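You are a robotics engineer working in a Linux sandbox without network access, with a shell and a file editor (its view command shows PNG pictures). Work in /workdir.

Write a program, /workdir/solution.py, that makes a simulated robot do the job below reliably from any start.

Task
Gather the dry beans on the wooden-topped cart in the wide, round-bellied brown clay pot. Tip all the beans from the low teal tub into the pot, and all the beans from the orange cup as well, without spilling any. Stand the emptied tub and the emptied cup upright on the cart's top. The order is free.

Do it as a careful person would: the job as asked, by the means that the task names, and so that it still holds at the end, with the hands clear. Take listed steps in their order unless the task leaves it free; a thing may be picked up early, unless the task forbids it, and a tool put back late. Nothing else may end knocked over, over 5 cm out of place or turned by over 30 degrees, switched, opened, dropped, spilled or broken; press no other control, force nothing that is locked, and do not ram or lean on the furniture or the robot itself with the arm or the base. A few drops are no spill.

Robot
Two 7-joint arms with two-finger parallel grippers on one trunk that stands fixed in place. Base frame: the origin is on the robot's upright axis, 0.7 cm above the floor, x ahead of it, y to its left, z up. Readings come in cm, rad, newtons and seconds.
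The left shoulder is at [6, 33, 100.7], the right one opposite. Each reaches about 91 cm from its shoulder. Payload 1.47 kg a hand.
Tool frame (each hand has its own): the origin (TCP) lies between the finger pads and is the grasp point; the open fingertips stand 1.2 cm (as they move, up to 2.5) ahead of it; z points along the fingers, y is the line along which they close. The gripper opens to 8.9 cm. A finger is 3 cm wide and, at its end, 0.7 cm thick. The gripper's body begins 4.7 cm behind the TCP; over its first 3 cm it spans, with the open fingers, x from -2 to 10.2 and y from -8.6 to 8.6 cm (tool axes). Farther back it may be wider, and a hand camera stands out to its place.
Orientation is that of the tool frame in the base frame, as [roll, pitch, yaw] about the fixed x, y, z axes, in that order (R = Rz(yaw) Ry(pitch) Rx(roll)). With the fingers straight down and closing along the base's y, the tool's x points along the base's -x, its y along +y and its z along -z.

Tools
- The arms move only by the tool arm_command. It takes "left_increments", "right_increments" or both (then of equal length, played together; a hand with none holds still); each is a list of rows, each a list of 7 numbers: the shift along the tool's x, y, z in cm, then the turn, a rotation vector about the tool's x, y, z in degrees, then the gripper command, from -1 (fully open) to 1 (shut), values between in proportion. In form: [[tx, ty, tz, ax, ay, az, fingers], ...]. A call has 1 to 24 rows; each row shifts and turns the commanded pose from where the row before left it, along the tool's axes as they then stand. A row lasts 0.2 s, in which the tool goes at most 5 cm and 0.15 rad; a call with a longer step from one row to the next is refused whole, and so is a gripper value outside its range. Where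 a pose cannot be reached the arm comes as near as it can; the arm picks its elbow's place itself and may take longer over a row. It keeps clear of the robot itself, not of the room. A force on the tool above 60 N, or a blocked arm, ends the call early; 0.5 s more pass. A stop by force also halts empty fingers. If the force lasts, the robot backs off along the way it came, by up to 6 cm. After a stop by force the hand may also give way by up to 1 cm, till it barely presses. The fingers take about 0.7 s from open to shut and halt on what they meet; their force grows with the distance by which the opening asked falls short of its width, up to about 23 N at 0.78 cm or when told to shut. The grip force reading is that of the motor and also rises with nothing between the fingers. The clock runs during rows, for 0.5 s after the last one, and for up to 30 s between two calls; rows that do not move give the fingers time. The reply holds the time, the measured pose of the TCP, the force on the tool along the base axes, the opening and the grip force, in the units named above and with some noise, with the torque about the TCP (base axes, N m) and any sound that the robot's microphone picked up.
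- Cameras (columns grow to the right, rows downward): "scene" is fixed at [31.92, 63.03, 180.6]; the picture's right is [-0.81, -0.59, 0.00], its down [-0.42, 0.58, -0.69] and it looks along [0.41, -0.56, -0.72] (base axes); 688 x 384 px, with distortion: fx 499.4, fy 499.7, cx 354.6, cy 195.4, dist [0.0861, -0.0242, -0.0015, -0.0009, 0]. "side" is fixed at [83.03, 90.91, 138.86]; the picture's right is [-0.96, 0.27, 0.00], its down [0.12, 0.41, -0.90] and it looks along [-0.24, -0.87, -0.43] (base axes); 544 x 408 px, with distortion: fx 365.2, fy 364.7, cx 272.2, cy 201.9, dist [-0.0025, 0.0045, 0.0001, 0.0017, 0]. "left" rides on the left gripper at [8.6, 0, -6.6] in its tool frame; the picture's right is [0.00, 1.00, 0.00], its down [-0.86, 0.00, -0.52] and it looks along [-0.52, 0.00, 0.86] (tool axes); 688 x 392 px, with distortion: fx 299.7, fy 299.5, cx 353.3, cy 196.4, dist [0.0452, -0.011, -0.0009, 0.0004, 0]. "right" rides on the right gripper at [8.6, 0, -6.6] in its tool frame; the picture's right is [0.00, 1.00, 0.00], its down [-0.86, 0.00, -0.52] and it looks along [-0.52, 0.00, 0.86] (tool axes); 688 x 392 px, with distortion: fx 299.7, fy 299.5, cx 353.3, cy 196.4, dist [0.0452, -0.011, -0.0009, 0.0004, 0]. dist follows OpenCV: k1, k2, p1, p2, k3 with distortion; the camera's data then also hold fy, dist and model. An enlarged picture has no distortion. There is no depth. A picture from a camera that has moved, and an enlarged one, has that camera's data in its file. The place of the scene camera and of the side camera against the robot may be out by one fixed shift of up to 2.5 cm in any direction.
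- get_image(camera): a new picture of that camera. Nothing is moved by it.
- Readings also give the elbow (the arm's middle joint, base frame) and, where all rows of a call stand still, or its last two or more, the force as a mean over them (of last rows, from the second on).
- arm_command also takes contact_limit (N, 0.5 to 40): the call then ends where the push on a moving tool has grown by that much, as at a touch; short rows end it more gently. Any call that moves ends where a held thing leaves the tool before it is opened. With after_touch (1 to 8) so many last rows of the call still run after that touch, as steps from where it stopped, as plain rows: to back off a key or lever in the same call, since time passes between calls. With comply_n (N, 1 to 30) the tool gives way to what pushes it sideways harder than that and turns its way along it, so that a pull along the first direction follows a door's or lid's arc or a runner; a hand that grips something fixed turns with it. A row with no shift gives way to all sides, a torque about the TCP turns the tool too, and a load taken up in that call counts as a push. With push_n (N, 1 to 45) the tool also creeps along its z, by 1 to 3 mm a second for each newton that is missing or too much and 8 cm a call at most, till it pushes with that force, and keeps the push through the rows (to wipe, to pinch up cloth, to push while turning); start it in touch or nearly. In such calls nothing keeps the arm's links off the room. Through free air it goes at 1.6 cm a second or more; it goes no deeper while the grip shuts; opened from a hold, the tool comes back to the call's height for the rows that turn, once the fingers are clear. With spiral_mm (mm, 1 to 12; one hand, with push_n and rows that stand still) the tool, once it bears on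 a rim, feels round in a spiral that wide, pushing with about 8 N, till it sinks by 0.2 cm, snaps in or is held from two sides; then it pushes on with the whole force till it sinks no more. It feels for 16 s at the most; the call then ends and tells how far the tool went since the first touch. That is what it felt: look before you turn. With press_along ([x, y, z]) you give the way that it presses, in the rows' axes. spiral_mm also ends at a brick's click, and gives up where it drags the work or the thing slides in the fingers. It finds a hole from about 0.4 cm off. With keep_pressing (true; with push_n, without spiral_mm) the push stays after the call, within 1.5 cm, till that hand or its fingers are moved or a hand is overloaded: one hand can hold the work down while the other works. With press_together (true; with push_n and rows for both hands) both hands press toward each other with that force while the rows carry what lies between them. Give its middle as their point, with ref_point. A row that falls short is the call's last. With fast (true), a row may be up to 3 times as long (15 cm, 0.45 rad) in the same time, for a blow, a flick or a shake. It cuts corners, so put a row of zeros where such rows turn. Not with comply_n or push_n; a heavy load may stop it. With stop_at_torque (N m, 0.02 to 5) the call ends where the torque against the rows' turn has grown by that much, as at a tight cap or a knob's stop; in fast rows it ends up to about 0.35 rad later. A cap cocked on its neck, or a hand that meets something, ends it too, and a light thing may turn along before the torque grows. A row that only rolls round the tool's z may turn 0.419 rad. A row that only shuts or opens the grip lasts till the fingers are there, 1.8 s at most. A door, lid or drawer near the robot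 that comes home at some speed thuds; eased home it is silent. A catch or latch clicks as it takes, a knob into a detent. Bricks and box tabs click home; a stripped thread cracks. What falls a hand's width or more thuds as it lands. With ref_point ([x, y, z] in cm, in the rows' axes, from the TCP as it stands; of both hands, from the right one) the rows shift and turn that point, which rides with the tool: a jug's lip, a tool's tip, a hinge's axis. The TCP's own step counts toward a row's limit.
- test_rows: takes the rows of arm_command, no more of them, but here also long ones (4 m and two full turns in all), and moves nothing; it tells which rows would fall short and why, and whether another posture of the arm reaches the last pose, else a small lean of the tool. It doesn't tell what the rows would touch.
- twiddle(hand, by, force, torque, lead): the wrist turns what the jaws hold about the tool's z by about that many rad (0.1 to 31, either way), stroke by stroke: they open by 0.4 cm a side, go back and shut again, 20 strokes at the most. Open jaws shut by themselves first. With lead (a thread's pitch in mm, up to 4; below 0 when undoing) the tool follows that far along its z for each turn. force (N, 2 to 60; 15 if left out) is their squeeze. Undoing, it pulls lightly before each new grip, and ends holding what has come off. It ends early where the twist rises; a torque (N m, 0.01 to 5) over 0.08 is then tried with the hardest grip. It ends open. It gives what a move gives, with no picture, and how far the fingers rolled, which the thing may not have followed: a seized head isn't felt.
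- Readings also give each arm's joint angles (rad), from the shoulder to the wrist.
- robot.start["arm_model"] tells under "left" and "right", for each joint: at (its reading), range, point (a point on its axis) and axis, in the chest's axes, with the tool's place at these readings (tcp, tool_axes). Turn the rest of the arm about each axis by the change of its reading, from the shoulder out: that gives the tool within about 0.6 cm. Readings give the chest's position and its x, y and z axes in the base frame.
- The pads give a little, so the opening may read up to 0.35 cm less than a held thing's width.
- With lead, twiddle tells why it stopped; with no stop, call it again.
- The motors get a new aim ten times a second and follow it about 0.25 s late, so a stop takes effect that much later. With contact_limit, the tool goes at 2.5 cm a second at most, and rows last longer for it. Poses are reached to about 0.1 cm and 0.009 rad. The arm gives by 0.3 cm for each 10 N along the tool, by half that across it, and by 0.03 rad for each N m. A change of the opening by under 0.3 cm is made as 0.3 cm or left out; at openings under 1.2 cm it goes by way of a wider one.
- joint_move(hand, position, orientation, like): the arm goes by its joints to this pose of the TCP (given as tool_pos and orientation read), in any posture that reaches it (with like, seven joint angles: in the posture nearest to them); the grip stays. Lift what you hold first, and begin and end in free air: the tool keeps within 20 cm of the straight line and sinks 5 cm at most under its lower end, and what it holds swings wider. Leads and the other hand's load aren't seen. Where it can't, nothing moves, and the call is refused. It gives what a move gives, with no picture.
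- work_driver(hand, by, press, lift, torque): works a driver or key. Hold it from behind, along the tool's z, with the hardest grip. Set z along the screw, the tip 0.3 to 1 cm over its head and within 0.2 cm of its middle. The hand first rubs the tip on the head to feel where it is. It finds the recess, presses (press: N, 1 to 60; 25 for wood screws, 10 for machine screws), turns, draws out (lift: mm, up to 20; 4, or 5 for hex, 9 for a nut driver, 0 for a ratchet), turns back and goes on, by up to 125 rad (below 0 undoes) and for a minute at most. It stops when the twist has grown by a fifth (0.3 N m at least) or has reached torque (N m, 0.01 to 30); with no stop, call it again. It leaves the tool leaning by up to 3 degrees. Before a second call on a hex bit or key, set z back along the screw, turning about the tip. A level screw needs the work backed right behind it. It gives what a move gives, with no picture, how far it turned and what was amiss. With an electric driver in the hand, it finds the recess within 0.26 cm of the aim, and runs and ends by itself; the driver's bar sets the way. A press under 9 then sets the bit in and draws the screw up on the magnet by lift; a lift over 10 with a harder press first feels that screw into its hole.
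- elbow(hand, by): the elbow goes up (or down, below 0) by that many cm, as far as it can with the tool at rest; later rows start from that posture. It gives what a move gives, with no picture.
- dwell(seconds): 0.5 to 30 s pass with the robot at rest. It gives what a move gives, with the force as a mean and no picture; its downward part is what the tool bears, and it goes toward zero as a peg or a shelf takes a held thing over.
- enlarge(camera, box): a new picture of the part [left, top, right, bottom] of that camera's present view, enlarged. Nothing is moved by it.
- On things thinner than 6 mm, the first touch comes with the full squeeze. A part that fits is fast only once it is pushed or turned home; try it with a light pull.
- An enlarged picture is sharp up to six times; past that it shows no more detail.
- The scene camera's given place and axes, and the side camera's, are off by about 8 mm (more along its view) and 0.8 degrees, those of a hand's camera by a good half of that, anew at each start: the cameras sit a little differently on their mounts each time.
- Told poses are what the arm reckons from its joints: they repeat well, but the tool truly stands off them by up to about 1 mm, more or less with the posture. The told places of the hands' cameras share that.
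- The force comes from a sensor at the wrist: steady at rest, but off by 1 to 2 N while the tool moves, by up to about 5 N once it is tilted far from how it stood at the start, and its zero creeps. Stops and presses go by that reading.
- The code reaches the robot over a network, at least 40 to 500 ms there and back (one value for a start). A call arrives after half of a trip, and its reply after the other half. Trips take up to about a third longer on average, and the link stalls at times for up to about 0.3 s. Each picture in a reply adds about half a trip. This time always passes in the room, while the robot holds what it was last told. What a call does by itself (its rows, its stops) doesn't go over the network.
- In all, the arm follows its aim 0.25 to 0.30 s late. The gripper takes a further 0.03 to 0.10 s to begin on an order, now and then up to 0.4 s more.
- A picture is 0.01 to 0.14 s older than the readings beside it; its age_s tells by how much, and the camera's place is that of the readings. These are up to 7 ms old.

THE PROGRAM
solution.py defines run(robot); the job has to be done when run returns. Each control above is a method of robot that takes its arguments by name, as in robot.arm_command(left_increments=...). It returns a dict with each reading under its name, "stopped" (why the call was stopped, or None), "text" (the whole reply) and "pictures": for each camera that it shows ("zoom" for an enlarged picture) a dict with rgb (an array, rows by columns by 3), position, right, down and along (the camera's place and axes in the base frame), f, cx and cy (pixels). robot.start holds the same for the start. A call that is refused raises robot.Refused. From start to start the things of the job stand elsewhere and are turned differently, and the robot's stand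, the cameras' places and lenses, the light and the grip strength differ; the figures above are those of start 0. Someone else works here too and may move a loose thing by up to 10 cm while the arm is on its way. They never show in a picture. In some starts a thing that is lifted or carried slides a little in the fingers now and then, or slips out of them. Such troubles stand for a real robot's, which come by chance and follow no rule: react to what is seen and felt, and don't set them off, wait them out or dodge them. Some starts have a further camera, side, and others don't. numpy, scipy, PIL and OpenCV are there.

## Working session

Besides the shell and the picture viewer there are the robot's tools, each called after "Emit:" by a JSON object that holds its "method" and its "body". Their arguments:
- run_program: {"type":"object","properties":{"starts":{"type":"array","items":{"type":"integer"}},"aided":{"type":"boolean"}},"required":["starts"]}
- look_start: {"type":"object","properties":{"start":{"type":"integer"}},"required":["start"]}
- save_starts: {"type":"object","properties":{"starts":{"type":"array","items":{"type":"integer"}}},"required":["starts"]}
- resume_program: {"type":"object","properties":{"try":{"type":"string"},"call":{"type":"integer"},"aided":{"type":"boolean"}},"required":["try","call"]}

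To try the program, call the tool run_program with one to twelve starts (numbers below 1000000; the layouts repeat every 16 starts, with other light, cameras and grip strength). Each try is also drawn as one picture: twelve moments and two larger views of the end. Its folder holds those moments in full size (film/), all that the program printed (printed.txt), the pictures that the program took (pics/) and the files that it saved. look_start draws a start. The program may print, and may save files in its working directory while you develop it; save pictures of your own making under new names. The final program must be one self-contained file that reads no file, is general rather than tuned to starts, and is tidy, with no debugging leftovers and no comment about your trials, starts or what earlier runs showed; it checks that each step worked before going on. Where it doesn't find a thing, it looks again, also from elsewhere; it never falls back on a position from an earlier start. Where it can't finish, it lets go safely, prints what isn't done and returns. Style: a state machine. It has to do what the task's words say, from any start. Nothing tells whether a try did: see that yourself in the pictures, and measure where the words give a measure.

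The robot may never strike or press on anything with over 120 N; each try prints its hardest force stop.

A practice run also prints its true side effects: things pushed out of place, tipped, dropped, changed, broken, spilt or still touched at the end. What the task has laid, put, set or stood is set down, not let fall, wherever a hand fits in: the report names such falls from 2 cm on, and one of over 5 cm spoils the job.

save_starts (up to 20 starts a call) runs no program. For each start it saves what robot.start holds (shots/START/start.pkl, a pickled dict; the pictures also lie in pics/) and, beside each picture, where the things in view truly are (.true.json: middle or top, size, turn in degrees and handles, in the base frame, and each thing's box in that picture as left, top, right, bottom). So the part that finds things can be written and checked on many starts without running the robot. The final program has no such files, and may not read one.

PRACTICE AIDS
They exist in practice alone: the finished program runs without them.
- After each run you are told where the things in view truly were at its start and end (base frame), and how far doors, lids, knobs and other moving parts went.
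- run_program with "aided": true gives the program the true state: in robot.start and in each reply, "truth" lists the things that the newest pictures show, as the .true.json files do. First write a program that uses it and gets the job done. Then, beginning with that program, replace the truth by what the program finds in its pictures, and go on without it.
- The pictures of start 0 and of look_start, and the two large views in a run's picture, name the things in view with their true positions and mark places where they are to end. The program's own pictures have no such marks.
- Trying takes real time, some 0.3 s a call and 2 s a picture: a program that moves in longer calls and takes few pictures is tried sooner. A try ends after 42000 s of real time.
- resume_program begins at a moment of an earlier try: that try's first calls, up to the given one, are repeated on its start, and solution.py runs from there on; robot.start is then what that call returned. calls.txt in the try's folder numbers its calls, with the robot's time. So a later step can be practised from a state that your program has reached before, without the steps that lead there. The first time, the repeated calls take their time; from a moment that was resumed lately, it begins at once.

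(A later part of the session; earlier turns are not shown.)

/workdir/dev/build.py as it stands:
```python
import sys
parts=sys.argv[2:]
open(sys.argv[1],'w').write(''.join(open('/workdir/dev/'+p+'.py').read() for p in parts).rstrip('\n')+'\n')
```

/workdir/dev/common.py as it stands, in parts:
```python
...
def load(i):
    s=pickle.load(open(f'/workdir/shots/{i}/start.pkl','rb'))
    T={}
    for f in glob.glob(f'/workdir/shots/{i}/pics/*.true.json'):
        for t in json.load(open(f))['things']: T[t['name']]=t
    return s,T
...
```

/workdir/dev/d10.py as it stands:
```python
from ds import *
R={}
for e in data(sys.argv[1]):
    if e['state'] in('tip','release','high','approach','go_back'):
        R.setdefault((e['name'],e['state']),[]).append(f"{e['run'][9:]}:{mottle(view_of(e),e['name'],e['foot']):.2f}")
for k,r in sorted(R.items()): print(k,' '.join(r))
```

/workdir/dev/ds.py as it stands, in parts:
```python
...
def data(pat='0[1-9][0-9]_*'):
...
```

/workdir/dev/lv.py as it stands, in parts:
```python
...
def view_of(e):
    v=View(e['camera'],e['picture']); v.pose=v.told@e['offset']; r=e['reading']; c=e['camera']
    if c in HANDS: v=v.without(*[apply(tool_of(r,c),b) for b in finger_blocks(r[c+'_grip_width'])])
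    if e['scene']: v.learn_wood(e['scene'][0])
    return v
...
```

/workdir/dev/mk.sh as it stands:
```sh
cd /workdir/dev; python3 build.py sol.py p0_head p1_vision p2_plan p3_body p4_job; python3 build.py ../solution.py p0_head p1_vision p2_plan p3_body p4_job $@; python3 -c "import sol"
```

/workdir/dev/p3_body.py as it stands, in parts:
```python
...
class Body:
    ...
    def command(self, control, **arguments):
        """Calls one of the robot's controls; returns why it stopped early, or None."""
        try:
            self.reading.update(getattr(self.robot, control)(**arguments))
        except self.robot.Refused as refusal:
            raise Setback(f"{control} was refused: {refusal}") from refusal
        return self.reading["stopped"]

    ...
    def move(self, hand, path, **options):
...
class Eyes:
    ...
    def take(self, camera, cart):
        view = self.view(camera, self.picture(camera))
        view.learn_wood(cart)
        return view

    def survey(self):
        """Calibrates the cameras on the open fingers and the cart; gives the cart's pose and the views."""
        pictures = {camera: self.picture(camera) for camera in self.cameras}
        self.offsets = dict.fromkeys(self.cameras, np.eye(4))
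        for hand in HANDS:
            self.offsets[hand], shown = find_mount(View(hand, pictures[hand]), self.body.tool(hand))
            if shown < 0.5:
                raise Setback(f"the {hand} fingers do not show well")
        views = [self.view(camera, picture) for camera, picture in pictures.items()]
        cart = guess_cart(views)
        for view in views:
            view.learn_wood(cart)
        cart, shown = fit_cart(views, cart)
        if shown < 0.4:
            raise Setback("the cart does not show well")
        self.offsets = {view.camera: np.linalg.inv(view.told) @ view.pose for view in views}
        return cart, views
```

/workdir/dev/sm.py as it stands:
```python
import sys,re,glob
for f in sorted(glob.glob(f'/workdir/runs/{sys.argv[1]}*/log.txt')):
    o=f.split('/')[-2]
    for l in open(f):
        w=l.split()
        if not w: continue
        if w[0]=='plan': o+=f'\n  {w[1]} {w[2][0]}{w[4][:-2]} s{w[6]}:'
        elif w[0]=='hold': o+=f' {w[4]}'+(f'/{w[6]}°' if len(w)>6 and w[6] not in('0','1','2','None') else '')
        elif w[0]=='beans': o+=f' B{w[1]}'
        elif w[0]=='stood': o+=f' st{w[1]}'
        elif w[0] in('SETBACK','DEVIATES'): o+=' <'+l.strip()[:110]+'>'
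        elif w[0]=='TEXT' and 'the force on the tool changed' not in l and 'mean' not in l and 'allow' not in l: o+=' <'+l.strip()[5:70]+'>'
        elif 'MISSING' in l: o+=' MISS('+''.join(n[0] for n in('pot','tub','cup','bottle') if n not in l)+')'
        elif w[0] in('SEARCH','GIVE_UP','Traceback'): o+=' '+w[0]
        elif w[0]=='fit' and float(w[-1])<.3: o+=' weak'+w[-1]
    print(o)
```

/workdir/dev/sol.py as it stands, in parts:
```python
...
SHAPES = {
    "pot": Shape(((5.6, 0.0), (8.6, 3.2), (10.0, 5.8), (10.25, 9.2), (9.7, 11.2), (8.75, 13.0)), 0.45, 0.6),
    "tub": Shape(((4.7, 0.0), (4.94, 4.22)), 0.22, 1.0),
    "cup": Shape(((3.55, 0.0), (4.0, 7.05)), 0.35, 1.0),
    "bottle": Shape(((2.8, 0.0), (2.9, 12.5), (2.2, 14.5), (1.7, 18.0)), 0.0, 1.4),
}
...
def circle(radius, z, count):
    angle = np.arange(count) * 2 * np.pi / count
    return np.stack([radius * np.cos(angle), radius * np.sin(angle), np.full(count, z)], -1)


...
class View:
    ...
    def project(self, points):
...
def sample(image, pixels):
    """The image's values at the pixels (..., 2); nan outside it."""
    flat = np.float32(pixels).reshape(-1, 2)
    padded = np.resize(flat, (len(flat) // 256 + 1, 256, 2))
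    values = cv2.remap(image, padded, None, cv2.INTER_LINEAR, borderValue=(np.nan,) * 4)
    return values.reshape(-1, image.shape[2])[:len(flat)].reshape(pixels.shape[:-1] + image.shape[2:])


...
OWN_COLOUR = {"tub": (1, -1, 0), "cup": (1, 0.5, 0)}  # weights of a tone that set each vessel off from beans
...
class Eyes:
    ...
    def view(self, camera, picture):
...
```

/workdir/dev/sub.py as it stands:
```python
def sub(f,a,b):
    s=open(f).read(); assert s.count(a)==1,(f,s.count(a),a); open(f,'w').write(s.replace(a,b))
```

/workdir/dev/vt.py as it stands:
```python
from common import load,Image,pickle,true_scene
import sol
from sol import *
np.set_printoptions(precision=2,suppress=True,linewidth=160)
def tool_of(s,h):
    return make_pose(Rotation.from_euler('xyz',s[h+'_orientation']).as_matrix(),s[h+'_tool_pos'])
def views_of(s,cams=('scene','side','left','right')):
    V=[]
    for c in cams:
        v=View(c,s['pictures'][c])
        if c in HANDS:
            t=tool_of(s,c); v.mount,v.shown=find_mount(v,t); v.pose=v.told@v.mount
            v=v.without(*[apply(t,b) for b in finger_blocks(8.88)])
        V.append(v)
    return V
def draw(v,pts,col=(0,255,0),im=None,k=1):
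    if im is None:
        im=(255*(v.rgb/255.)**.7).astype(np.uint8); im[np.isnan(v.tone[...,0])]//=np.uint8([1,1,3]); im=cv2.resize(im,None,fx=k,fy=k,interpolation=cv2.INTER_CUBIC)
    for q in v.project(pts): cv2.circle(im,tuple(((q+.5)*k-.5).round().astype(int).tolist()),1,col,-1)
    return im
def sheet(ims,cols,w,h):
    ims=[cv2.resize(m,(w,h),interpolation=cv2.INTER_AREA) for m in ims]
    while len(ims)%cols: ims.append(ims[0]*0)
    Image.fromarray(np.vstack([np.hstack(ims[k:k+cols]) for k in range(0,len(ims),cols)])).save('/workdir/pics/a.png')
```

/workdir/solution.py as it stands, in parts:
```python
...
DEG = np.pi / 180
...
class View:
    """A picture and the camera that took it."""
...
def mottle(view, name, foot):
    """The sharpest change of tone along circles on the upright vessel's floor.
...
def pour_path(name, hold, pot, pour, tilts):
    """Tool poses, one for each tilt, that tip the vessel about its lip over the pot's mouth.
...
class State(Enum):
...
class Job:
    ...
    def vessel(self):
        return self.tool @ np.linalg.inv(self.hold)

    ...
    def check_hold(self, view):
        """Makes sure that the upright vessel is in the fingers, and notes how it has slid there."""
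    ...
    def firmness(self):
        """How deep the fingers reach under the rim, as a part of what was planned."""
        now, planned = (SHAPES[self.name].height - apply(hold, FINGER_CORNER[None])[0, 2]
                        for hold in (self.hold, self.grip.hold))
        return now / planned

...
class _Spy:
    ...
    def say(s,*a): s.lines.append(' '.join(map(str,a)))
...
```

```bash
cd /workdir/dev; cat lv.py; python3 d10.py '01[267]*'; python3 sm.py 017 | cut -c1-400
```

```text
import sys
from vt import *
def entries(run):
    L=pickle.load(open(f'/workdir/runs/{run}/log.pkl','rb'))
    for e in L: e['picture']['rgb']=cv2.imdecode(e['picture']['rgb'],1)
    return L
def view_of(e):
    v=View(e['camera'],e['picture']); v.pose=v.told@e['offset']; r=e['reading']; c=e['camera']
    if c in HANDS: v=v.without(*[apply(tool_of(r,c),b) for b in finger_blocks(r[c+'_grip_width'])])
    if e['scene']: v.learn_wood(e['scene'][0])
    return v
if __name__=='__main__':
    L=entries(sys.argv[1]); st=sys.argv[2].split(','); lo,hi=(int(x) for x in sys.argv[3].split(':')); ims=[]
    for k,e in enumerate(L):
        if e['state'] in st and (e['camera']==e['hand'] or 'all' in st):
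            im=(255*(e['picture']['rgb']/255.)**.75).astype(np.uint8)
            if 'all' not in st: im=np.ascontiguousarray(im[92:392,130:560])
            cv2.putText(im,f"{k} {e['state']} {e['reading']['time']:.0f}",(4,18),0,.6,(255,255,0),2); ims.append(im)
    print(len(ims)); sheet(ims[lo:hi],4,400,280 if 'all' not in st else 240)
('cup', 'approach') 0:0.97 10:1.14 12:1.18 15:1.06 16:1.06 17:0.96 18:1.04 19:1.05 20:1.13 21:1.12 22:1.07 23:1.11 23:0.97 25:1.00 26:1.06 27:1.11 28:1.10 29:1.14 30:0.95
('cup', 'go_back') 0:0.15 10:1.53 12:1.72 16:0.17 17:0.22 18:0.21 19:0.81 20:0.27 21:0.19 22:0.15 23:0.64 25:0.47 26:0.25 27:0.74 28:0.62 29:1.16 30:1.08
('cup', 'high') 0:0.44 10:1.10 12:0.81
('cup', 'release') 16:0.56 17:0.27 18:0.16 19:0.36 20:0.41 21:0.23 22:0.22 23:0.19 25:0.18 26:0.21 27:0.29 28:0.21 29:0.82 30:0.17
('cup', 'tip') 0:0.87 0:1.22 0:1.17 0:1.04 0:0.30 10:1.54 10:1.35 12:1.47 12:1.13 12:1.01 12:1.78 12:1.57 12:1.70 16:0.18 17:0.25 18:0.16 18:0.12 19:0.75 20:0.19 21:0.13 22:0.30 23:0.36 25:1.21 25:1.18 25:0.95 25:1.15 25:1.04 25:1.03 25:0.98 25:0.50 26:1.25 26:1.20 26:1.00 26:1.05 26:0.57 26:0.30 27:1.25 27:1.03 27:1.38 27:1.33 27:1.38 27:0.73 27:0.74 28:1.32 28:1.07 28:1.29 28:1.15 28:0.74 28:0.56 28:0.55 29:1.20 29:1.21 29:1.30 30:1.33 30:1.12 30:1.07 30:1.35 30:0.87 30:0.95 30:0.93 30:0.91 30:1.04
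('tub', 'approach') 0:1.40 10:1.01 12:1.04 15:1.04 16:1.30 17:1.14 18:1.37 19:1.54 19:1.36 20:1.17 21:1.26 21:0.89 22:1.38 23:1.30
('tub', 'go_back') 0:1.26 10:1.44 12:1.22 15:1.70 16:0.59 17:0.50 18:0.23 19:0.20 20:0.28 21:0.81 21:0.12 22:0.21 23:0.17
('tub', 'high') 0:1.22 10:1.22 12:1.20 15:1.16
('tub', 'release') 16:0.30 17:0.18 18:0.18 19:0.18 20:0.22 21:0.87 21:0.28 22:0.25 23:0.23
('tub', 'tip') 0:1.56 0:1.74 0:1.81 0:1.91 0:1.53 10:1.45 10:1.63 10:1.49 10:1.46 10:1.50 12:1.57 12:2.04 12:1.60 12:1.66 12:1.34 15:1.71 15:1.68 16:0.17 17:0.59 18:0.15 19:0.18 20:0.18 21:0.98 21:0.13 22:0.27 23:0.15
017_start25
  cup r45 s2.4: <DEVIATES [-0.07 -0.58 -0.65  1.9   0.83  1.71 -1.47] [-0.47  0.14  0.25 -0.03  0.17  0.2  -0.13] None> <SETBACK the left arm took another posture>
  cup r45 s2.4: 0.9 0.98 0.95 0.92/3° B1.23 0.74/10° B1.22 0.65/12° B0.94 0.6/16° B1.19 0.55/22° B1.11 0.55/25° B1.03 0.59/27° B0.94 0.09/18° B0.43 -0.08/18° -0.08/19° st-0.68 B0.21
017_start26
  cup l45 s2.1: <DEVIATES [ 0.91 -0.08  0.13  1.71  0.21  1.6  -1.91] [ 0.11  0.   -0.11 -0.   -0.01  0.    0.01] None> <DEVIATES [-0.56  0.05  0.14  1.35  0.07  1.43  1.29] [-0.13  0.01  0.14 -0.01 -0.01  0.01  0.01] None> 0.99 0.8 0.97 0.88/4° B1.21 0.79/7° B1.15 0.67/8° B0.98 0.65/8° B1.06 0.66/8° B0.65 0.63/8° B0.28 0.64/8° 0.67/8° st-0.27 B0.21
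017_start27
  cup r54 s3.1: <DEVIATES [ 0.81  0.05 -0.17  1.62 -0.13  0.98 -0.4 ] [ 0.09  0.   -0.09 -0.    0.01 -0.   -0.01] None> 0.93 0.92 0.93 0.94 B1.24 0.95 B1.0 0.68/9° B1.28 0.64/9° B1.21 0.6/9° B1.42 0.61/9° B0.68 0.61/9° B0.27 0.62/9° 0.58/9° st-0.57 B0.3
017_start28
  cup l45 s2.3: <DEVIATES [ 0.66 -0.05 -0.05  1.72 -0.14  1.73 -1.86] [-0.1  -0.    0.1   0.    0.01 -0.   -0.01] None> <DEVIATES [ 0.62 -0.05 -0.    1.8  -0.31  1.47 -1.11] [-0.09  0.    0.08 -0.01  0.01  0.   -0.01] None> <DEVIATES [ 0.69 -0.06 -0.05  1.88 -0.49  1.21 -0.35] [-0.17  0.    0.16 -0.    0.01 -0.   -0.01] None> <DEVIATES [ 0.75 -0.06 -0.1   1.96 -0.66  0.95  0.41] [-0.25 -0.    0.24
017_start29
  cup r37 s1.5: <DEVIATES [ 0.91  0.02 -0.2   1.38  0.11  1.73 -2.05] [-0.1   0.    0.1  -0.    0.    0.   -0.01] None> <DEVIATES [ 0.86 -0.07 -0.4   1.63  0.22  1.56 -1.94] [-0.19  0.01  0.18 -0.    0.02 -0.   -0.01] None> <DEVIATES [-0.1  -0.06 -0.15  2.14 -1.05  0.32  1.15] [ 0.11  0.   -0.1  -0.   -0.01  0.01  0.02] None> 0.99 0.97 0.98 0.95 B1.21 0.85/3° B1.22 0.51/3° B1.26 0.54/3° 0.49/3° st
017_start30
  cup l54 s3.1: 0.99 0.99 0.96 0.92/3° B1.32 0.93 B1.1 0.89/5° B1.09 0.8/7° B1.33 0.74/12° B0.67 0.7/21° B0.86 0.71/21° B0.84 0.76/21° B0.86 0.76/26° B0.99 0.75/26° 0.83/26° st0.88 B0.16
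```

```bash
cd /workdir/dev; cat > d11.py <<'E'
from ds import *
ims=[]
def mot(view,name,foot):
    shape, level = SHAPES[name], 0.6
    ticks = np.arange(-6.05, 6.1, 0.1)
    points = np.stack(np.meshgrid(ticks, ticks, [level]), -1)[:, :, 0]
    radius = np.linalg.norm(points[..., :2], axis=-1, keepdims=True)
    eye = view.eye - foot
    through = points + (eye - points) * (shape.height - level) / (eye[2] - level)
    sides = []
    for way in (-0.25, 0.25):
        tones = sample(view.tone, view.project(foot + points + way * np.cross(points, [0, 0, 1]) / radius))
        sides.append(cv2.blur(np.nan_to_num(tones @ OWN_COLOUR[name], nan=1e4), (3, 3)))
    seen = ((radius[..., 0] < shape.outline[0][0] - 0.2) & (cv2.dilate(np.maximum(*sides), np.ones((5, 5))) < 100)
            & (np.linalg.norm(through[..., :2], axis=-1) < shape.rim - shape.wall - 0.4))
    d=np.abs(sides[0] - sides[1])*seen
    return d,seen,points+foot
for e in data(sys.argv[1]):
    if e['state'] in sys.argv[2].split(',') and e['name'] in sys.argv[3]:
        v=view_of(e); foot=e['foot']; S=SHAPES[e['name']]
        d,seen,P=mot(v,e['name'],foot)
        p=v.project(foot+circle(S.rim,S.height,16)); lo=np.maximum(p.min(0)-5,0).astype(int); hi=np.minimum((p.max(0)+5).astype(int),[688,392])
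        im=(255*(e['picture']['rgb'][lo[1]:hi[1],lo[0]:hi[0]]/255.)**.7).astype(np.uint8); W=260; im=cv2.resize(im,(W,W),interpolation=cv2.INTER_CUBIC)
        f=lambda X:((v.project(X)+.5-lo)/(hi-lo)*W).astype(int)
        edge=seen&~cv2.erode(seen.astype(np.uint8),np.ones((3,3))).astype(bool)
        for q in f(P[edge])[::3]: cv2.circle(im,tuple(q.tolist()),0,(0,255,0),-1)
        k=np.unravel_index(d.argmax(),d.shape); cv2.circle(im,tuple(f(P[k][None])[0].tolist()),7,(0,0,255),1)
        cv2.putText(im,e['run'][9:]+f" {d.max():.2f} t{e['t']['tilt']} {hi[0]-lo[0]}px",(4,18),0,.6,(255,255,0),2); ims.append(im)
sheet(ims,6,260,260)
E
python3 d11.py '01[67]*' release cup,tub
```

```text
(no output)
```

View /workdir/pics/a.png

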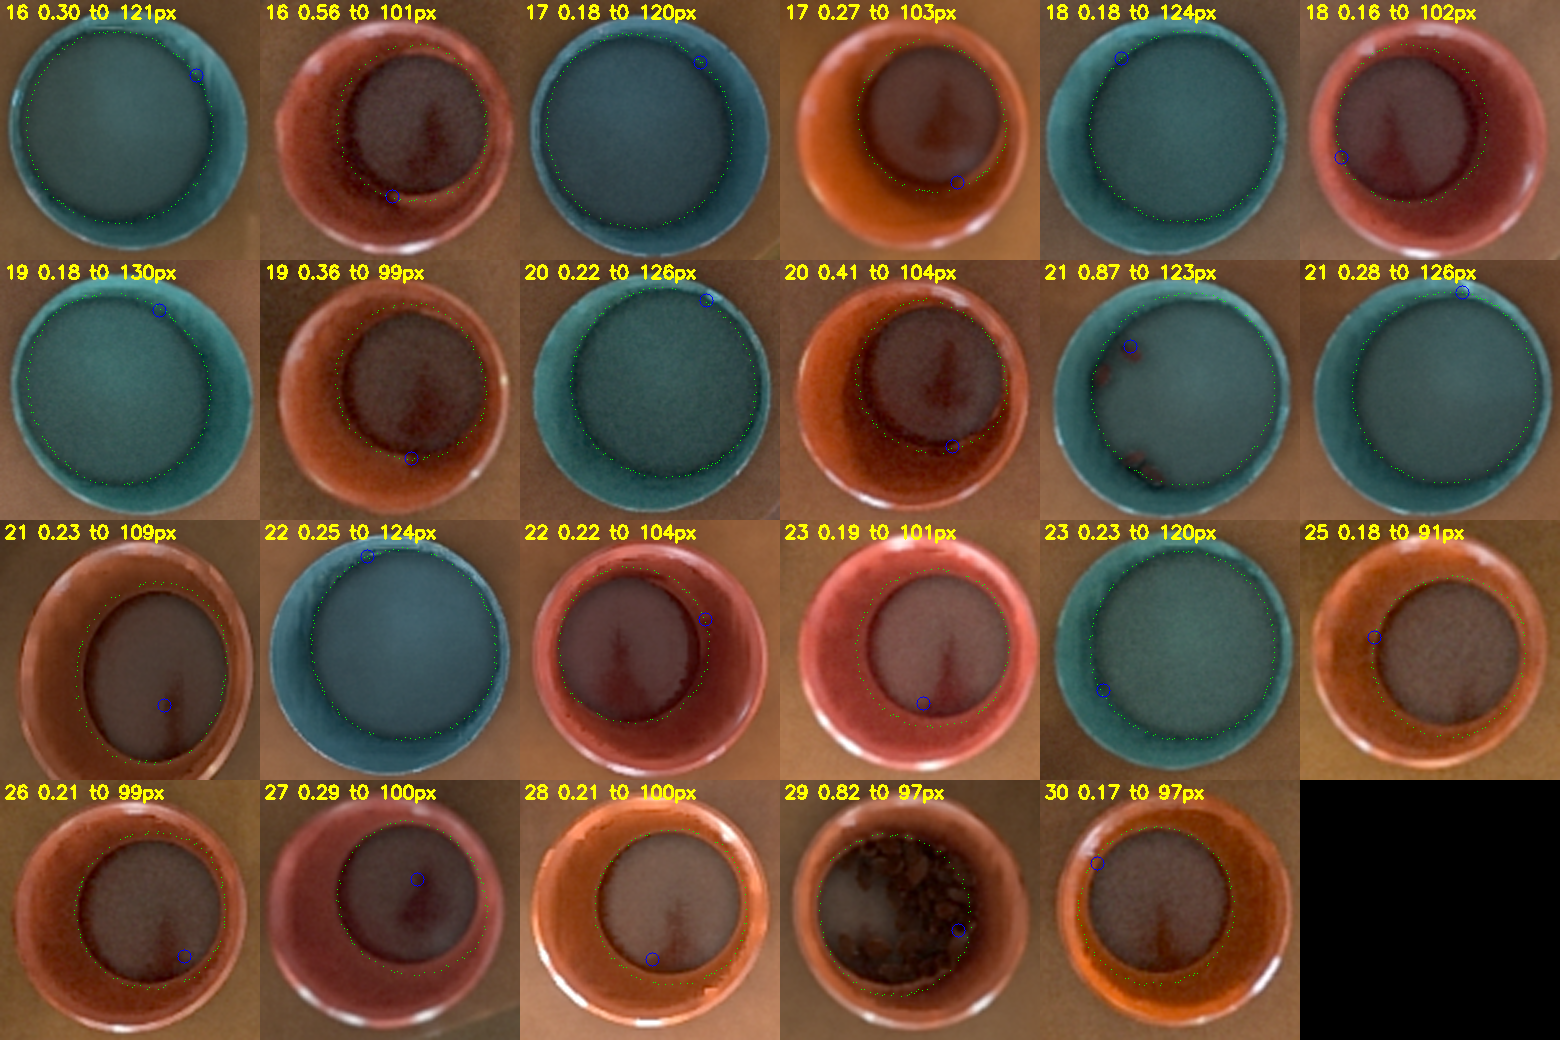

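```bash
cd /workdir/dev; python3 d11.py '017_start2[678]*' tip cup; head -30 ../runs/017_start25/calls.txt | cut -c1-250; cat vt.py | head -40; cat x_jm.py
```

```text
1 0.1 s get_image
2 0.2 s get_image
3 0.4 s get_image
4 0.5 s get_image
5 9.3 s arm_command
6 10.5 s joint_move
7 12.4 s joint_move
8 14.8 s joint_move
9 14.9 s get_image
10 15.0 s get_image
11 15.2 s get_image
12 15.3 s get_image
13 21.0 s arm_command
14 22.2 s joint_move
15 23.6 s arm_command
16 24.7 s joint_move
17 25.9 s joint_move
18 27.0 s joint_move
19 28.1 s joint_move
20 29.3 s joint_move
21 30.7 s arm_command
22 30.8 s get_image
23 30.9 s get_image
24 31.1 s get_image
25 31.2 s get_image
26 33.6 s arm_command
27 38.3 s arm_command
28 38.4 s get_image
29 41.1 s arm_command
30 42.5 s arm_command
from common import load,Image,pickle,true_scene
import sol
from sol import *
np.set_printoptions(precision=2,suppress=True,linewidth=160)
def tool_of(s,h):
    return make_pose(Rotation.from_euler('xyz',s[h+'_orientation']).as_matrix(),s[h+'_tool_pos'])
def views_of(s,cams=('scene','side','left','right')):
    V=[]
    for c in cams:
        v=View(c,s['pictures'][c])
        if c in HANDS:
            t=tool_of(s,c); v.mount,v.shown=find_mount(v,t); v.pose=v.told@v.mount
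            v=v.without(*[apply(t,b) for b in finger_blocks(8.88)])
        V.append(v)
    return V
def draw(v,pts,col=(0,255,0),im=None,k=1):
    if im is None:
        im=(255*(v.rgb/255.)**.7).astype(np.uint8); im[np.isnan(v.tone[...,0])]//=np.uint8([1,1,3]); im=cv2.resize(im,None,fx=k,fy=k,interpolation=cv2.INTER_CUBIC)
    for q in v.project(pts): cv2.circle(im,tuple(((q+.5)*k-.5).round().astype(int).tolist()),1,col,-1)
    return im
def sheet(ims,cols,w,h):
    ims=[cv2.resize(m,(w,h),interpolation=cv2.INTER_AREA) for m in ims]
    while len(ims)%cols: ims.append(ims[0]*0)
    Image.fromarray(np.vstack([np.hstack(ims[k:k+cols]) for k in range(0,len(ims),cols)])).save('/workdir/pics/a.png')

def run(robot):
    np.set_printoptions(precision=2,suppress=True,linewidth=200)
    B=Body(robot); A=B.arms['right']; a=B.joints('right')
    g=np.array([-0.5,-1.11,0.11,2.23,0.85,1.3,-0.8])
    def jm(q):
        t=A.tool(q[None])[0]; t0=B.reading['time']
        try:
            st=B.command('joint_move',hand='right',position=t[:3,3].tolist(),like=q.tolist(),orientation=Rotation.from_matrix(t[:3,:3]).as_euler('xyz').tolist())
            return B.joints('right')-q,round(B.reading['time']-t0,1),st and st[20:60]
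        except Setback as e: return str(e)[:200]
    def go(q):
        s=B.joints('right')
        for p in np.linspace(s,q,int(np.abs(q-s).max()/.35)+2)[1:]: jm(p)
    for f in (.5,.7,.85,.95):
        print(f,jm(a+f*(g-a))); go(a)
    for j in (6,4,1,0):
        s=a.copy(); s[j]=g[j]; go(s); print('pre',j,jm(g)); go(a)
    go(g); print('rev',jm(a))
    go((a+g)/2); print('half',jm(g))
```

View /workdir/pics/a.png

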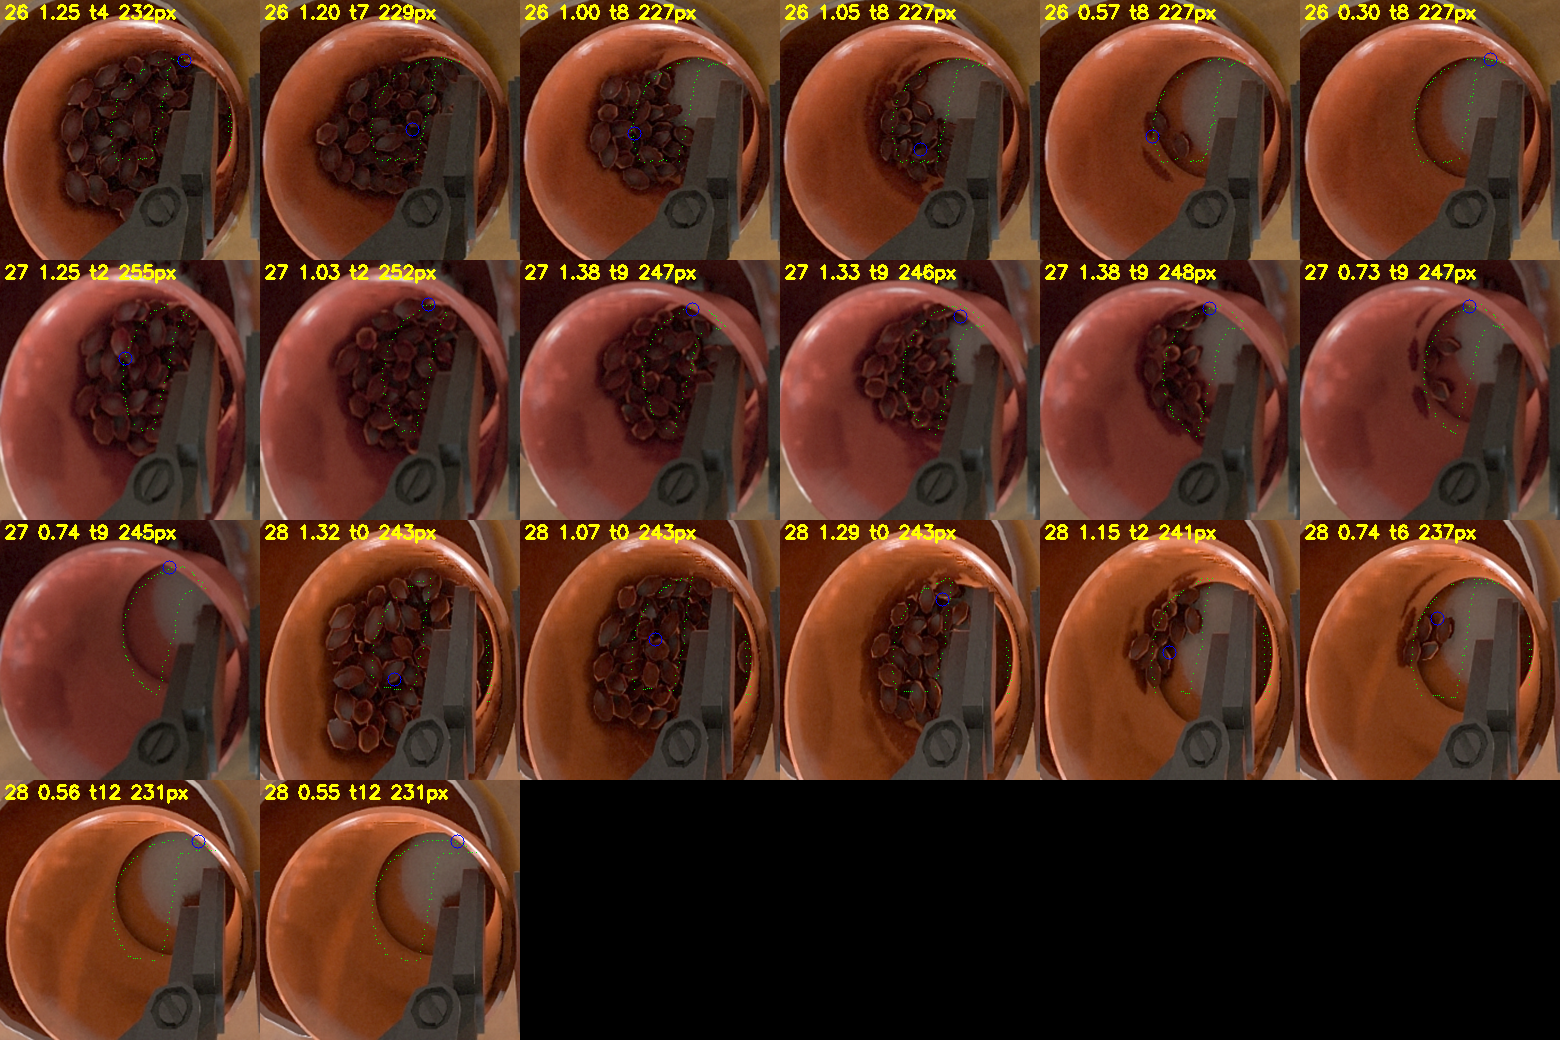

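```bash
cd /workdir/dev; cat > /tmp/e1.py <<'E'
from sub import sub
sub('p3_body.py','''    def survey(self):''','''    def enlarge(self, view, points):
        """A new, enlarged view of that part of the view in which the points lie."""
        at = view.project(points)
        box = np.clip([at.min(0), at.max(0)], 0, view.rgb.shape[1::-1]).astype(int)
        self.body.command("enlarge", camera=view.camera, box=box.ravel().tolist())
        zoom = View(view.camera, self.body.reading["pictures"]["zoom"])
        zoom.pose = view.pose @ np.linalg.inv(view.told) @ zoom.told
        return zoom

    def survey(self):''')
E
python3 /tmp/e1.py 2>&1 || PYTHONPATH=. python3 /tmp/e1.py
cat > x_beans.py <<'E'

_Job=Job
class Job(_Job):
    def tip(self):
        top={'cup':109,'tub':104}[self.name]; self.tips[self.name]=3
        for k in range(6):
            tilts=np.linspace(0,top*DEG,16)
            self.tipping,_=pour_path(self.name,self.hold,self.scene.feet["pot"],self.pour,tilts)
            self.body.move(self.hand,self.tipping+[self.tipping[-1]]*2+self.tipping[-2::-1]); self.tipping=None
            v=self.eyes.take(self.hand,self.scene.cart); self.check_hold(v)
            a=mottle(v,self.name,self.vessel[:3,3])
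            f=self.vessel[:3,3]; R=SHAPES[self.name].outline[0][0]
            P=np.concatenate([circle(r,.6,60) for r in np.arange(R-1.9,R-1,.15)]); T=np.cross(P,[0,0,1]); T*=.08/np.linalg.norm(T,axis=1,keepdims=True)
            t=np.abs((sample(v.tone,v.project(f+P+T))-sample(v.tone,v.project(f+P-T)))@[1,.5,0]); t=t[~np.isnan(t)]
            self.body.robot.say('  top',top,(t>.2).mean())
            if (t>.2).mean()<.12 or self.firmness()<.6: break
            top+=2.5
        return State.GO_BACK
    def release(self):
        r=super().release()
        v=self.eyes.take(self.hand,self.scene.cart); f=self.scene.feet[self.name]; S=SHAPES[self.name]
        z=self.eyes.enlarge(v,f+circle(S.rim+.3,S.height,16))
        import pickle; pickle.dump(dict(name=self.name,foot=f,v=v.__dict__,z=z.__dict__,raw=self.body.reading['pictures']['zoom'],keys=list(self.body.robot.r.enlarge(camera='left',box=[0,0,60,60]).keys()) if self.name=='tub' else None),open(f'zoom_{self.name}.pkl','wb'))
        return r
    def finish(s): return State.DONE
E
sh mk.sh x_beans x_log; grep -n "def enlarge" ../solution.py
```

```text
Traceback (most recent call last):
  File "/tmp/e1.py", line 1, in <module>
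    from sub import sub
ModuleNotFoundError: No module named 'sub'
1008:    def enlarge(self, view, points):
```

Emit:
{"method": "run_program", "body": {"starts": [31,32,33,34,35,36], "aided": true}}

```text
start 31: the program ran to its end; ended at 228 s after 129 calls; force stops 0; side effects: none; picture: runs/018_start31/film.png
truly, at the start (base frame, cm): bean cup middle [80.8, 32.5, 88.9], turned -120.0 degrees; clay pot middle [69.5, -6.2, 91.9], turned 133.0 degrees; small tub middle [80.4, -37.5, 87.5], turned -86.0 degrees
truly, at the end (base frame, cm): bean cup middle [80.8, 30.7, 88.9], turned -117.0 degrees; clay pot middle [69.5, -6.2, 91.9], turned 133.0 degrees; white cart top top [71.6, -9.4, 85.4], turned -90.0 degrees; small tub middle [80.5, -37.5, 87.5], turned -86.0 degrees; white cart drawer middle [65.5, 6.6, 72.3], slid to 0.0 (shut 0.0, open 26.5)
truly, parts that move: white cart side top drawer slides from 0 (shut) to 265 (open) mm: 29.1 at the start, 29.1 to 29.1 on the way, 29.1 at the end; white cart side third drawer slides from 0 (shut) to 265 (open) mm: 0 at the start, 0 to 0 on the way, 0 at the end; white cart drawer slides from 0 (shut) to 265 (open) mm: 0 at the start, 0 to 0 on the way, 0 at the end

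start 32: the program ran to its end; ended at 183 s after 130 calls; force stops 0; side effects: none; picture: runs/018_start32/film.png
truly, at the start (base frame, cm): bean cup middle [82.2, 18.9, 88.5], turned -10.0 degrees; clay pot middle [74.9, -3.7, 91.5], turned -167.0 degrees; small tub middle [84.5, -30.7, 87.1], turned -176.0 degrees
truly, at the end (base frame, cm): bean cup middle [65.9, -21.4, 88.5], turned -58.0 degrees; clay pot middle [74.9, -3.7, 91.5], turned -167.0 degrees; small tub middle [62.2, 10.3, 87.1], turned -99.0 degrees; baby lotion bottle middle [66.3, -44.9, 94.0], turned -115.0 degrees; white cart side top drawer middle [68.9, -32.8, 70.3], slid to 0.0 (shut 0.0, open 26.5)
truly, parts that move: white cart side top drawer slides from 0 (shut) to 265 (open) mm: 0 at the start, 0 to 0 on the way, 0 at the end; white cart side third drawer slides from 0 (shut) to 265 (open) mm: 28.4 at the start, 28.4 to 28.4 on the way, 28.4 at the end; white cart drawer slides from 0 (shut) to 265 (open) mm: 0 at the start, 0 to 0 on the way, 0 at the end

start 33: the program ran to its end; ended at 212 s after 126 calls; force stops 0; side effects: none; picture: runs/018_start33/film.png
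truly, at the start (base frame, cm): bean cup middle [45.9, -1.5, 88.9], turned 111.0 degrees; clay pot middle [61.9, 8.8, 91.8], turned 140.0 degrees; white cart top top [75.3, -16.3, 85.3], turned -43.0 degrees; small tub middle [74.2, -32.2, 87.5], turned 5.0 degrees
truly, at the end (base frame, cm): bean cup middle [45.9, -1.4, 88.9], turned 110.0 degrees; clay pot middle [61.9, 8.8, 91.8], turned 140.0 degrees; white cart top top [75.3, -16.3, 85.3], turned -43.0 degrees; small tub middle [74.2, -32.0, 87.5], turned 3.0 degrees; white cart drawer middle [59.4, -9.9, 72.2], slid to 0.0 (shut 0.0, open 26.5)
truly, parts that move: white cart drawer slides from 0 (shut) to 265 (open) mm: 0 at the start, 0 to 0 on the way, 0 at the end; white cart side top drawer slides from 0 (shut) to 265 (open) mm: 0 at the start, 0 to 0 on the way, 0 at the end

start 34: the program ran to its end; ended at 178 s after 130 calls; force stops 0; side effects: none; picture: runs/018_start34/film.png
truly, at the start (base frame, cm): bean cup middle [40.2, 2.7, 90.2], turned 121.0 degrees; clay pot middle [72.8, 2.3, 93.1], turned -16.0 degrees; white cart top top [77.9, -13.4, 86.6], turned -40.0 degrees; small tub middle [87.3, -17.8, 88.8], turned 75.0 degrees
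truly, at the end (base frame, cm): bean cup middle [40.1, 2.6, 90.2], turned 120.0 degrees; clay pot middle [72.8, 2.3, 93.1], turned -16.0 degrees; white cart top top [77.9, -13.4, 86.6], turned -40.0 degrees; small tub middle [87.3, -17.9, 88.8], turned 75.0 degrees; white cart drawer middle [61.8, -7.7, 73.5], slid to 0.0 (shut 0.0, open 26.5)
truly, parts that move: white cart drawer slides from 0 (shut) to 265 (open) mm: 0 at the start, 0 to 0 on the way, 0 at the end; white cart side top drawer slides from 0 (shut) to 265 (open) mm: 0 at the start, 0 to 0 on the way, 0 at the end; white cart side third drawer slides from 0 (shut) to 265 (open) mm: 0 at the start, 0 to 0 on the way, 0 at the end

start 35: the program ran to its end; ended at 159 s after 120 calls; force stops 0; side effects: none; picture: runs/018_start35/film.png
truly, at the start (base frame, cm): bean cup middle [55.3, -2.0, 89.0], turned -52.0 degrees; clay pot middle [71.9, 7.5, 92.0], turned 40.0 degrees; white cart top top [76.6, -13.9, 85.5], turned -43.0 degrees; small tub middle [77.2, -17.4, 87.6], turned -60.0 degrees
truly, at the end (base frame, cm): bean cup middle [55.2, -2.0, 89.0], turned -52.0 degrees; clay pot middle [71.9, 7.5, 92.0], turned 40.0 degrees; white cart top top [76.6, -13.9, 85.5], turned -43.0 degrees; small tub middle [77.1, -17.4, 87.6], turned -61.0 degrees; white cart drawer middle [60.8, -7.4, 72.4], slid to 0.0 (shut 0.0, open 26.5)
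truly, parts that move: white cart drawer slides from 0 (shut) to 265 (open) mm: 0 at the start, 0 to 0 on the way, 0 at the end; white cart side top drawer slides from 0 (shut) to 265 (open) mm: 0 at the start, 0 to 0 on the way, 0 at the end

start 36: the program ran to its end; ended at 211 s after 126 calls; force stops 0; side effects: none; picture: runs/018_start36/film.png
truly, at the start (base frame, cm): bean cup middle [59.7, 8.8, 88.3], turned -165.0 degrees; clay pot middle [65.2, -22.5, 91.2], turned 151.0 degrees; white cart top top [72.7, -24.6, 84.7], turned -50.0 degrees; small tub middle [74.7, -45.9, 86.9], turned -51.0 degrees
truly, at the end (base frame, cm): bean cup middle [59.9, 8.7, 88.3], turned -163.0 degrees; clay pot middle [65.2, -22.5, 91.2], turned 151.0 degrees; white cart top top [72.7, -24.6, 84.7], turned -50.0 degrees; small tub middle [74.8, -45.8, 86.9], turned -53.0 degrees; white cart drawer middle [57.8, -16.3, 71.6], slid to 0.0 (shut 0.0, open 26.5)
truly, parts that move: white cart side top drawer slides from 0 (shut) to 265 (open) mm: 0 at the start, 0 to 0 on the way, 0 at the end; white cart drawer slides from 0 (shut) to 265 (open) mm: 0 at the start, 0 to 0 on the way, 0 at the end
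```

```bash
cd /workdir/dev; sed -i "s/elif w\[0\] in('SETBACK','DEVIATES'):/elif w[0]=='DEVIATES' and abs(float(re.findall(r'-?[0-9.]+',l)[1]))<.15: pass\n        elif w[0] in('SETBACK','DEVIATES'):/" sm.py; python3 sm.py 018; cat > d12.py <<'E'
from vt import *
import glob,sys
def zooms(pat):
    out=[]
    for f in sorted(glob.glob(f'/workdir/runs/{pat}/zoom_*.pkl')):
        d=pickle.load(open(f,'rb')); d['run']=f.split('/')[-2]
        for k in 'vz': o=View.__new__(View); o.__dict__=d[k]; d[k]=o
        out.append(d)
    return out
if __name__=='__main__':
    ims=[]
    for d in zooms(sys.argv[1]):
        print({k:(np.round(v,2) if k!='rgb' else v.shape) for k,v in d['raw'].items() if k!='model'},d['v'].told[:3,2],d['keys'] and d['keys'][:30]) if not ims or len(ims)==2 else 0
        S=SHAPES[d['name']]
        for v in d['v'],d['z']:
            p=v.project(d['foot']+circle(S.rim,S.height,16)); lo=np.maximum(p.min(0),0).astype(int); hi=(p.max(0)).astype(int)
            im=(255*(v.rgb[lo[1]:hi[1],lo[0]:hi[0]]/255.)**.7).astype(np.uint8); im=cv2.resize(im,(260,260),interpolation=cv2.INTER_CUBIC)
            cv2.putText(im,d['run'][9:]+f" {mottle(v,d['name'],d['foot']):.2f}",(4,18),0,.6,(255,255,0),2); ims.append(im)
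    sheet(ims,6,260,260)
E
python3 d12.py '018*'
```

```text
018_start31
  tub r45 s2.0: 0.99 1.02 1.02 0.98 B1.48 0.99 B1.77 1.0 B1.14 0.99 0.97 st-0.03 B1.2 <3.02 times; it has an f, cx and cy of its own>
  cup l45 s2.3: 1.07 1.15 1.12 1.11 B1.14 1.1 B0.27 1.09 weak0.25 1.09 st0.22 B0.26 <3.57 times; it has an f, cx and cy of its own>
018_start32
  tub r45 s1.9: 1.0 1.03 0.92 0.83/6° B1.77 0.56/14° B1.97 0.52/14° 0.47/14° st-0.22 B1.2 <3.24 times; it has an f, cx and cy of its own>
  cup l45 s2.3: weak0.28 1.08 1.09 0.94/4° 0.69/11° B1.02 0.44/21° B0.58 0.43/21° 0.29/21° st-0.66 B0.17 <4.11 times; it has an f, cx and cy of its own>
018_start33
  tub r45 s2.0: 1.02 0.97 1.02 0.99 B1.55 1.02 B1.34 1.01 B1.16 1.01 1.03 st0.07 B1.24 <3.12 times; it has an f, cx and cy of its own>
  cup l54 s3.1: 1.0 0.99 0.97 0.97 B1.01 0.98 B0.2 0.98 0.96 st-0.09 B0.39 <3.79 times; it has an f, cx and cy of its own>
018_start34
  tub r45 s1.9: 1.01 0.99 0.99 1.02 B1.35 0.99 B1.27 1.0 B1.07 1.01 0.98 st-0.08 B0.73 <3.04 times; it has an f, cx and cy of its own>
  cup l45 s2.2: <DEVIATES [ 1.58 -0.61 -0.56  2.41 -1.06  0.78  1.04] [-0.08  0.03  0.06  0.01  0.05 -0.04 -0.02] None> 1.04 1.05 1.04 1.05 B0.9 1.03 B0.15 1.04 1.05 st0.16 B0.21 <3.67 times; it has an f, cx and cy of its own>
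018_start35
  tub r37 s1.4: 0.96 0.99 0.95 0.95 B1.7 0.96 B1.72 0.95 B1.28 0.93 0.94 st-0.04 B0.92 <2.95 times; it has an f, cx and cy of its own>
  cup r45 s2.5: 1.04 1.02 1.05 1.06 B1.15 1.05 B0.28 1.05 0.97 st-0.12 B0.33 <3.77 times; it has an f, cx and cy of its own>
018_start36
  tub r54 s2.5: 1.03 1.06 1.04 1.05 B1.48 1.06 B1.54 1.05 B1.03 1.03 B0.14 1.02 1.02 st0.07 B0.2 <3.08 times; it has an f, cx and cy of its own>
  cup r54 s3.1: 0.87 0.92 1.01 1.01 B1.52 1.04 B0.22 1.04 0.97 st-0.04 B0.23 <3.72 times; it has an f, cx and cy of its own>
{'position': array([ 79.69,  26.61, 118.34]), 'right': array([-0.48, -0.88, -0.07]), 'down': array([-0.85,  0.48, -0.23]), 'along': array([ 0.23, -0.05, -0.97]), 'f': np.float64(1069.8), 'cx': np.float64(455.2), 'cy': np.float64(-130.5), 'age_s': np.float64(0.04), 'rgb': (389, 688, 3)} [ 0.23 -0.05 -0.97] None
{'position': array([ 82.14, -32.66, 116.11]), 'right': array([-0.15, -0.99,  0.05]), 'down': array([-0.96,  0.13, -0.24]), 'along': array([ 0.23, -0.08, -0.97]), 'f': np.float64(904.8), 'cx': np.float64(223.4), 'cy': np.float64(-74.0), 'age_s': np.float64(0.03), 'rgb': (389, 688, 3)} [ 0.23 -0.08 -0.97] ['stopped', 'text', '6.69 times; it has an f, cx and cy of its own', 'truth', 'pictures']
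```

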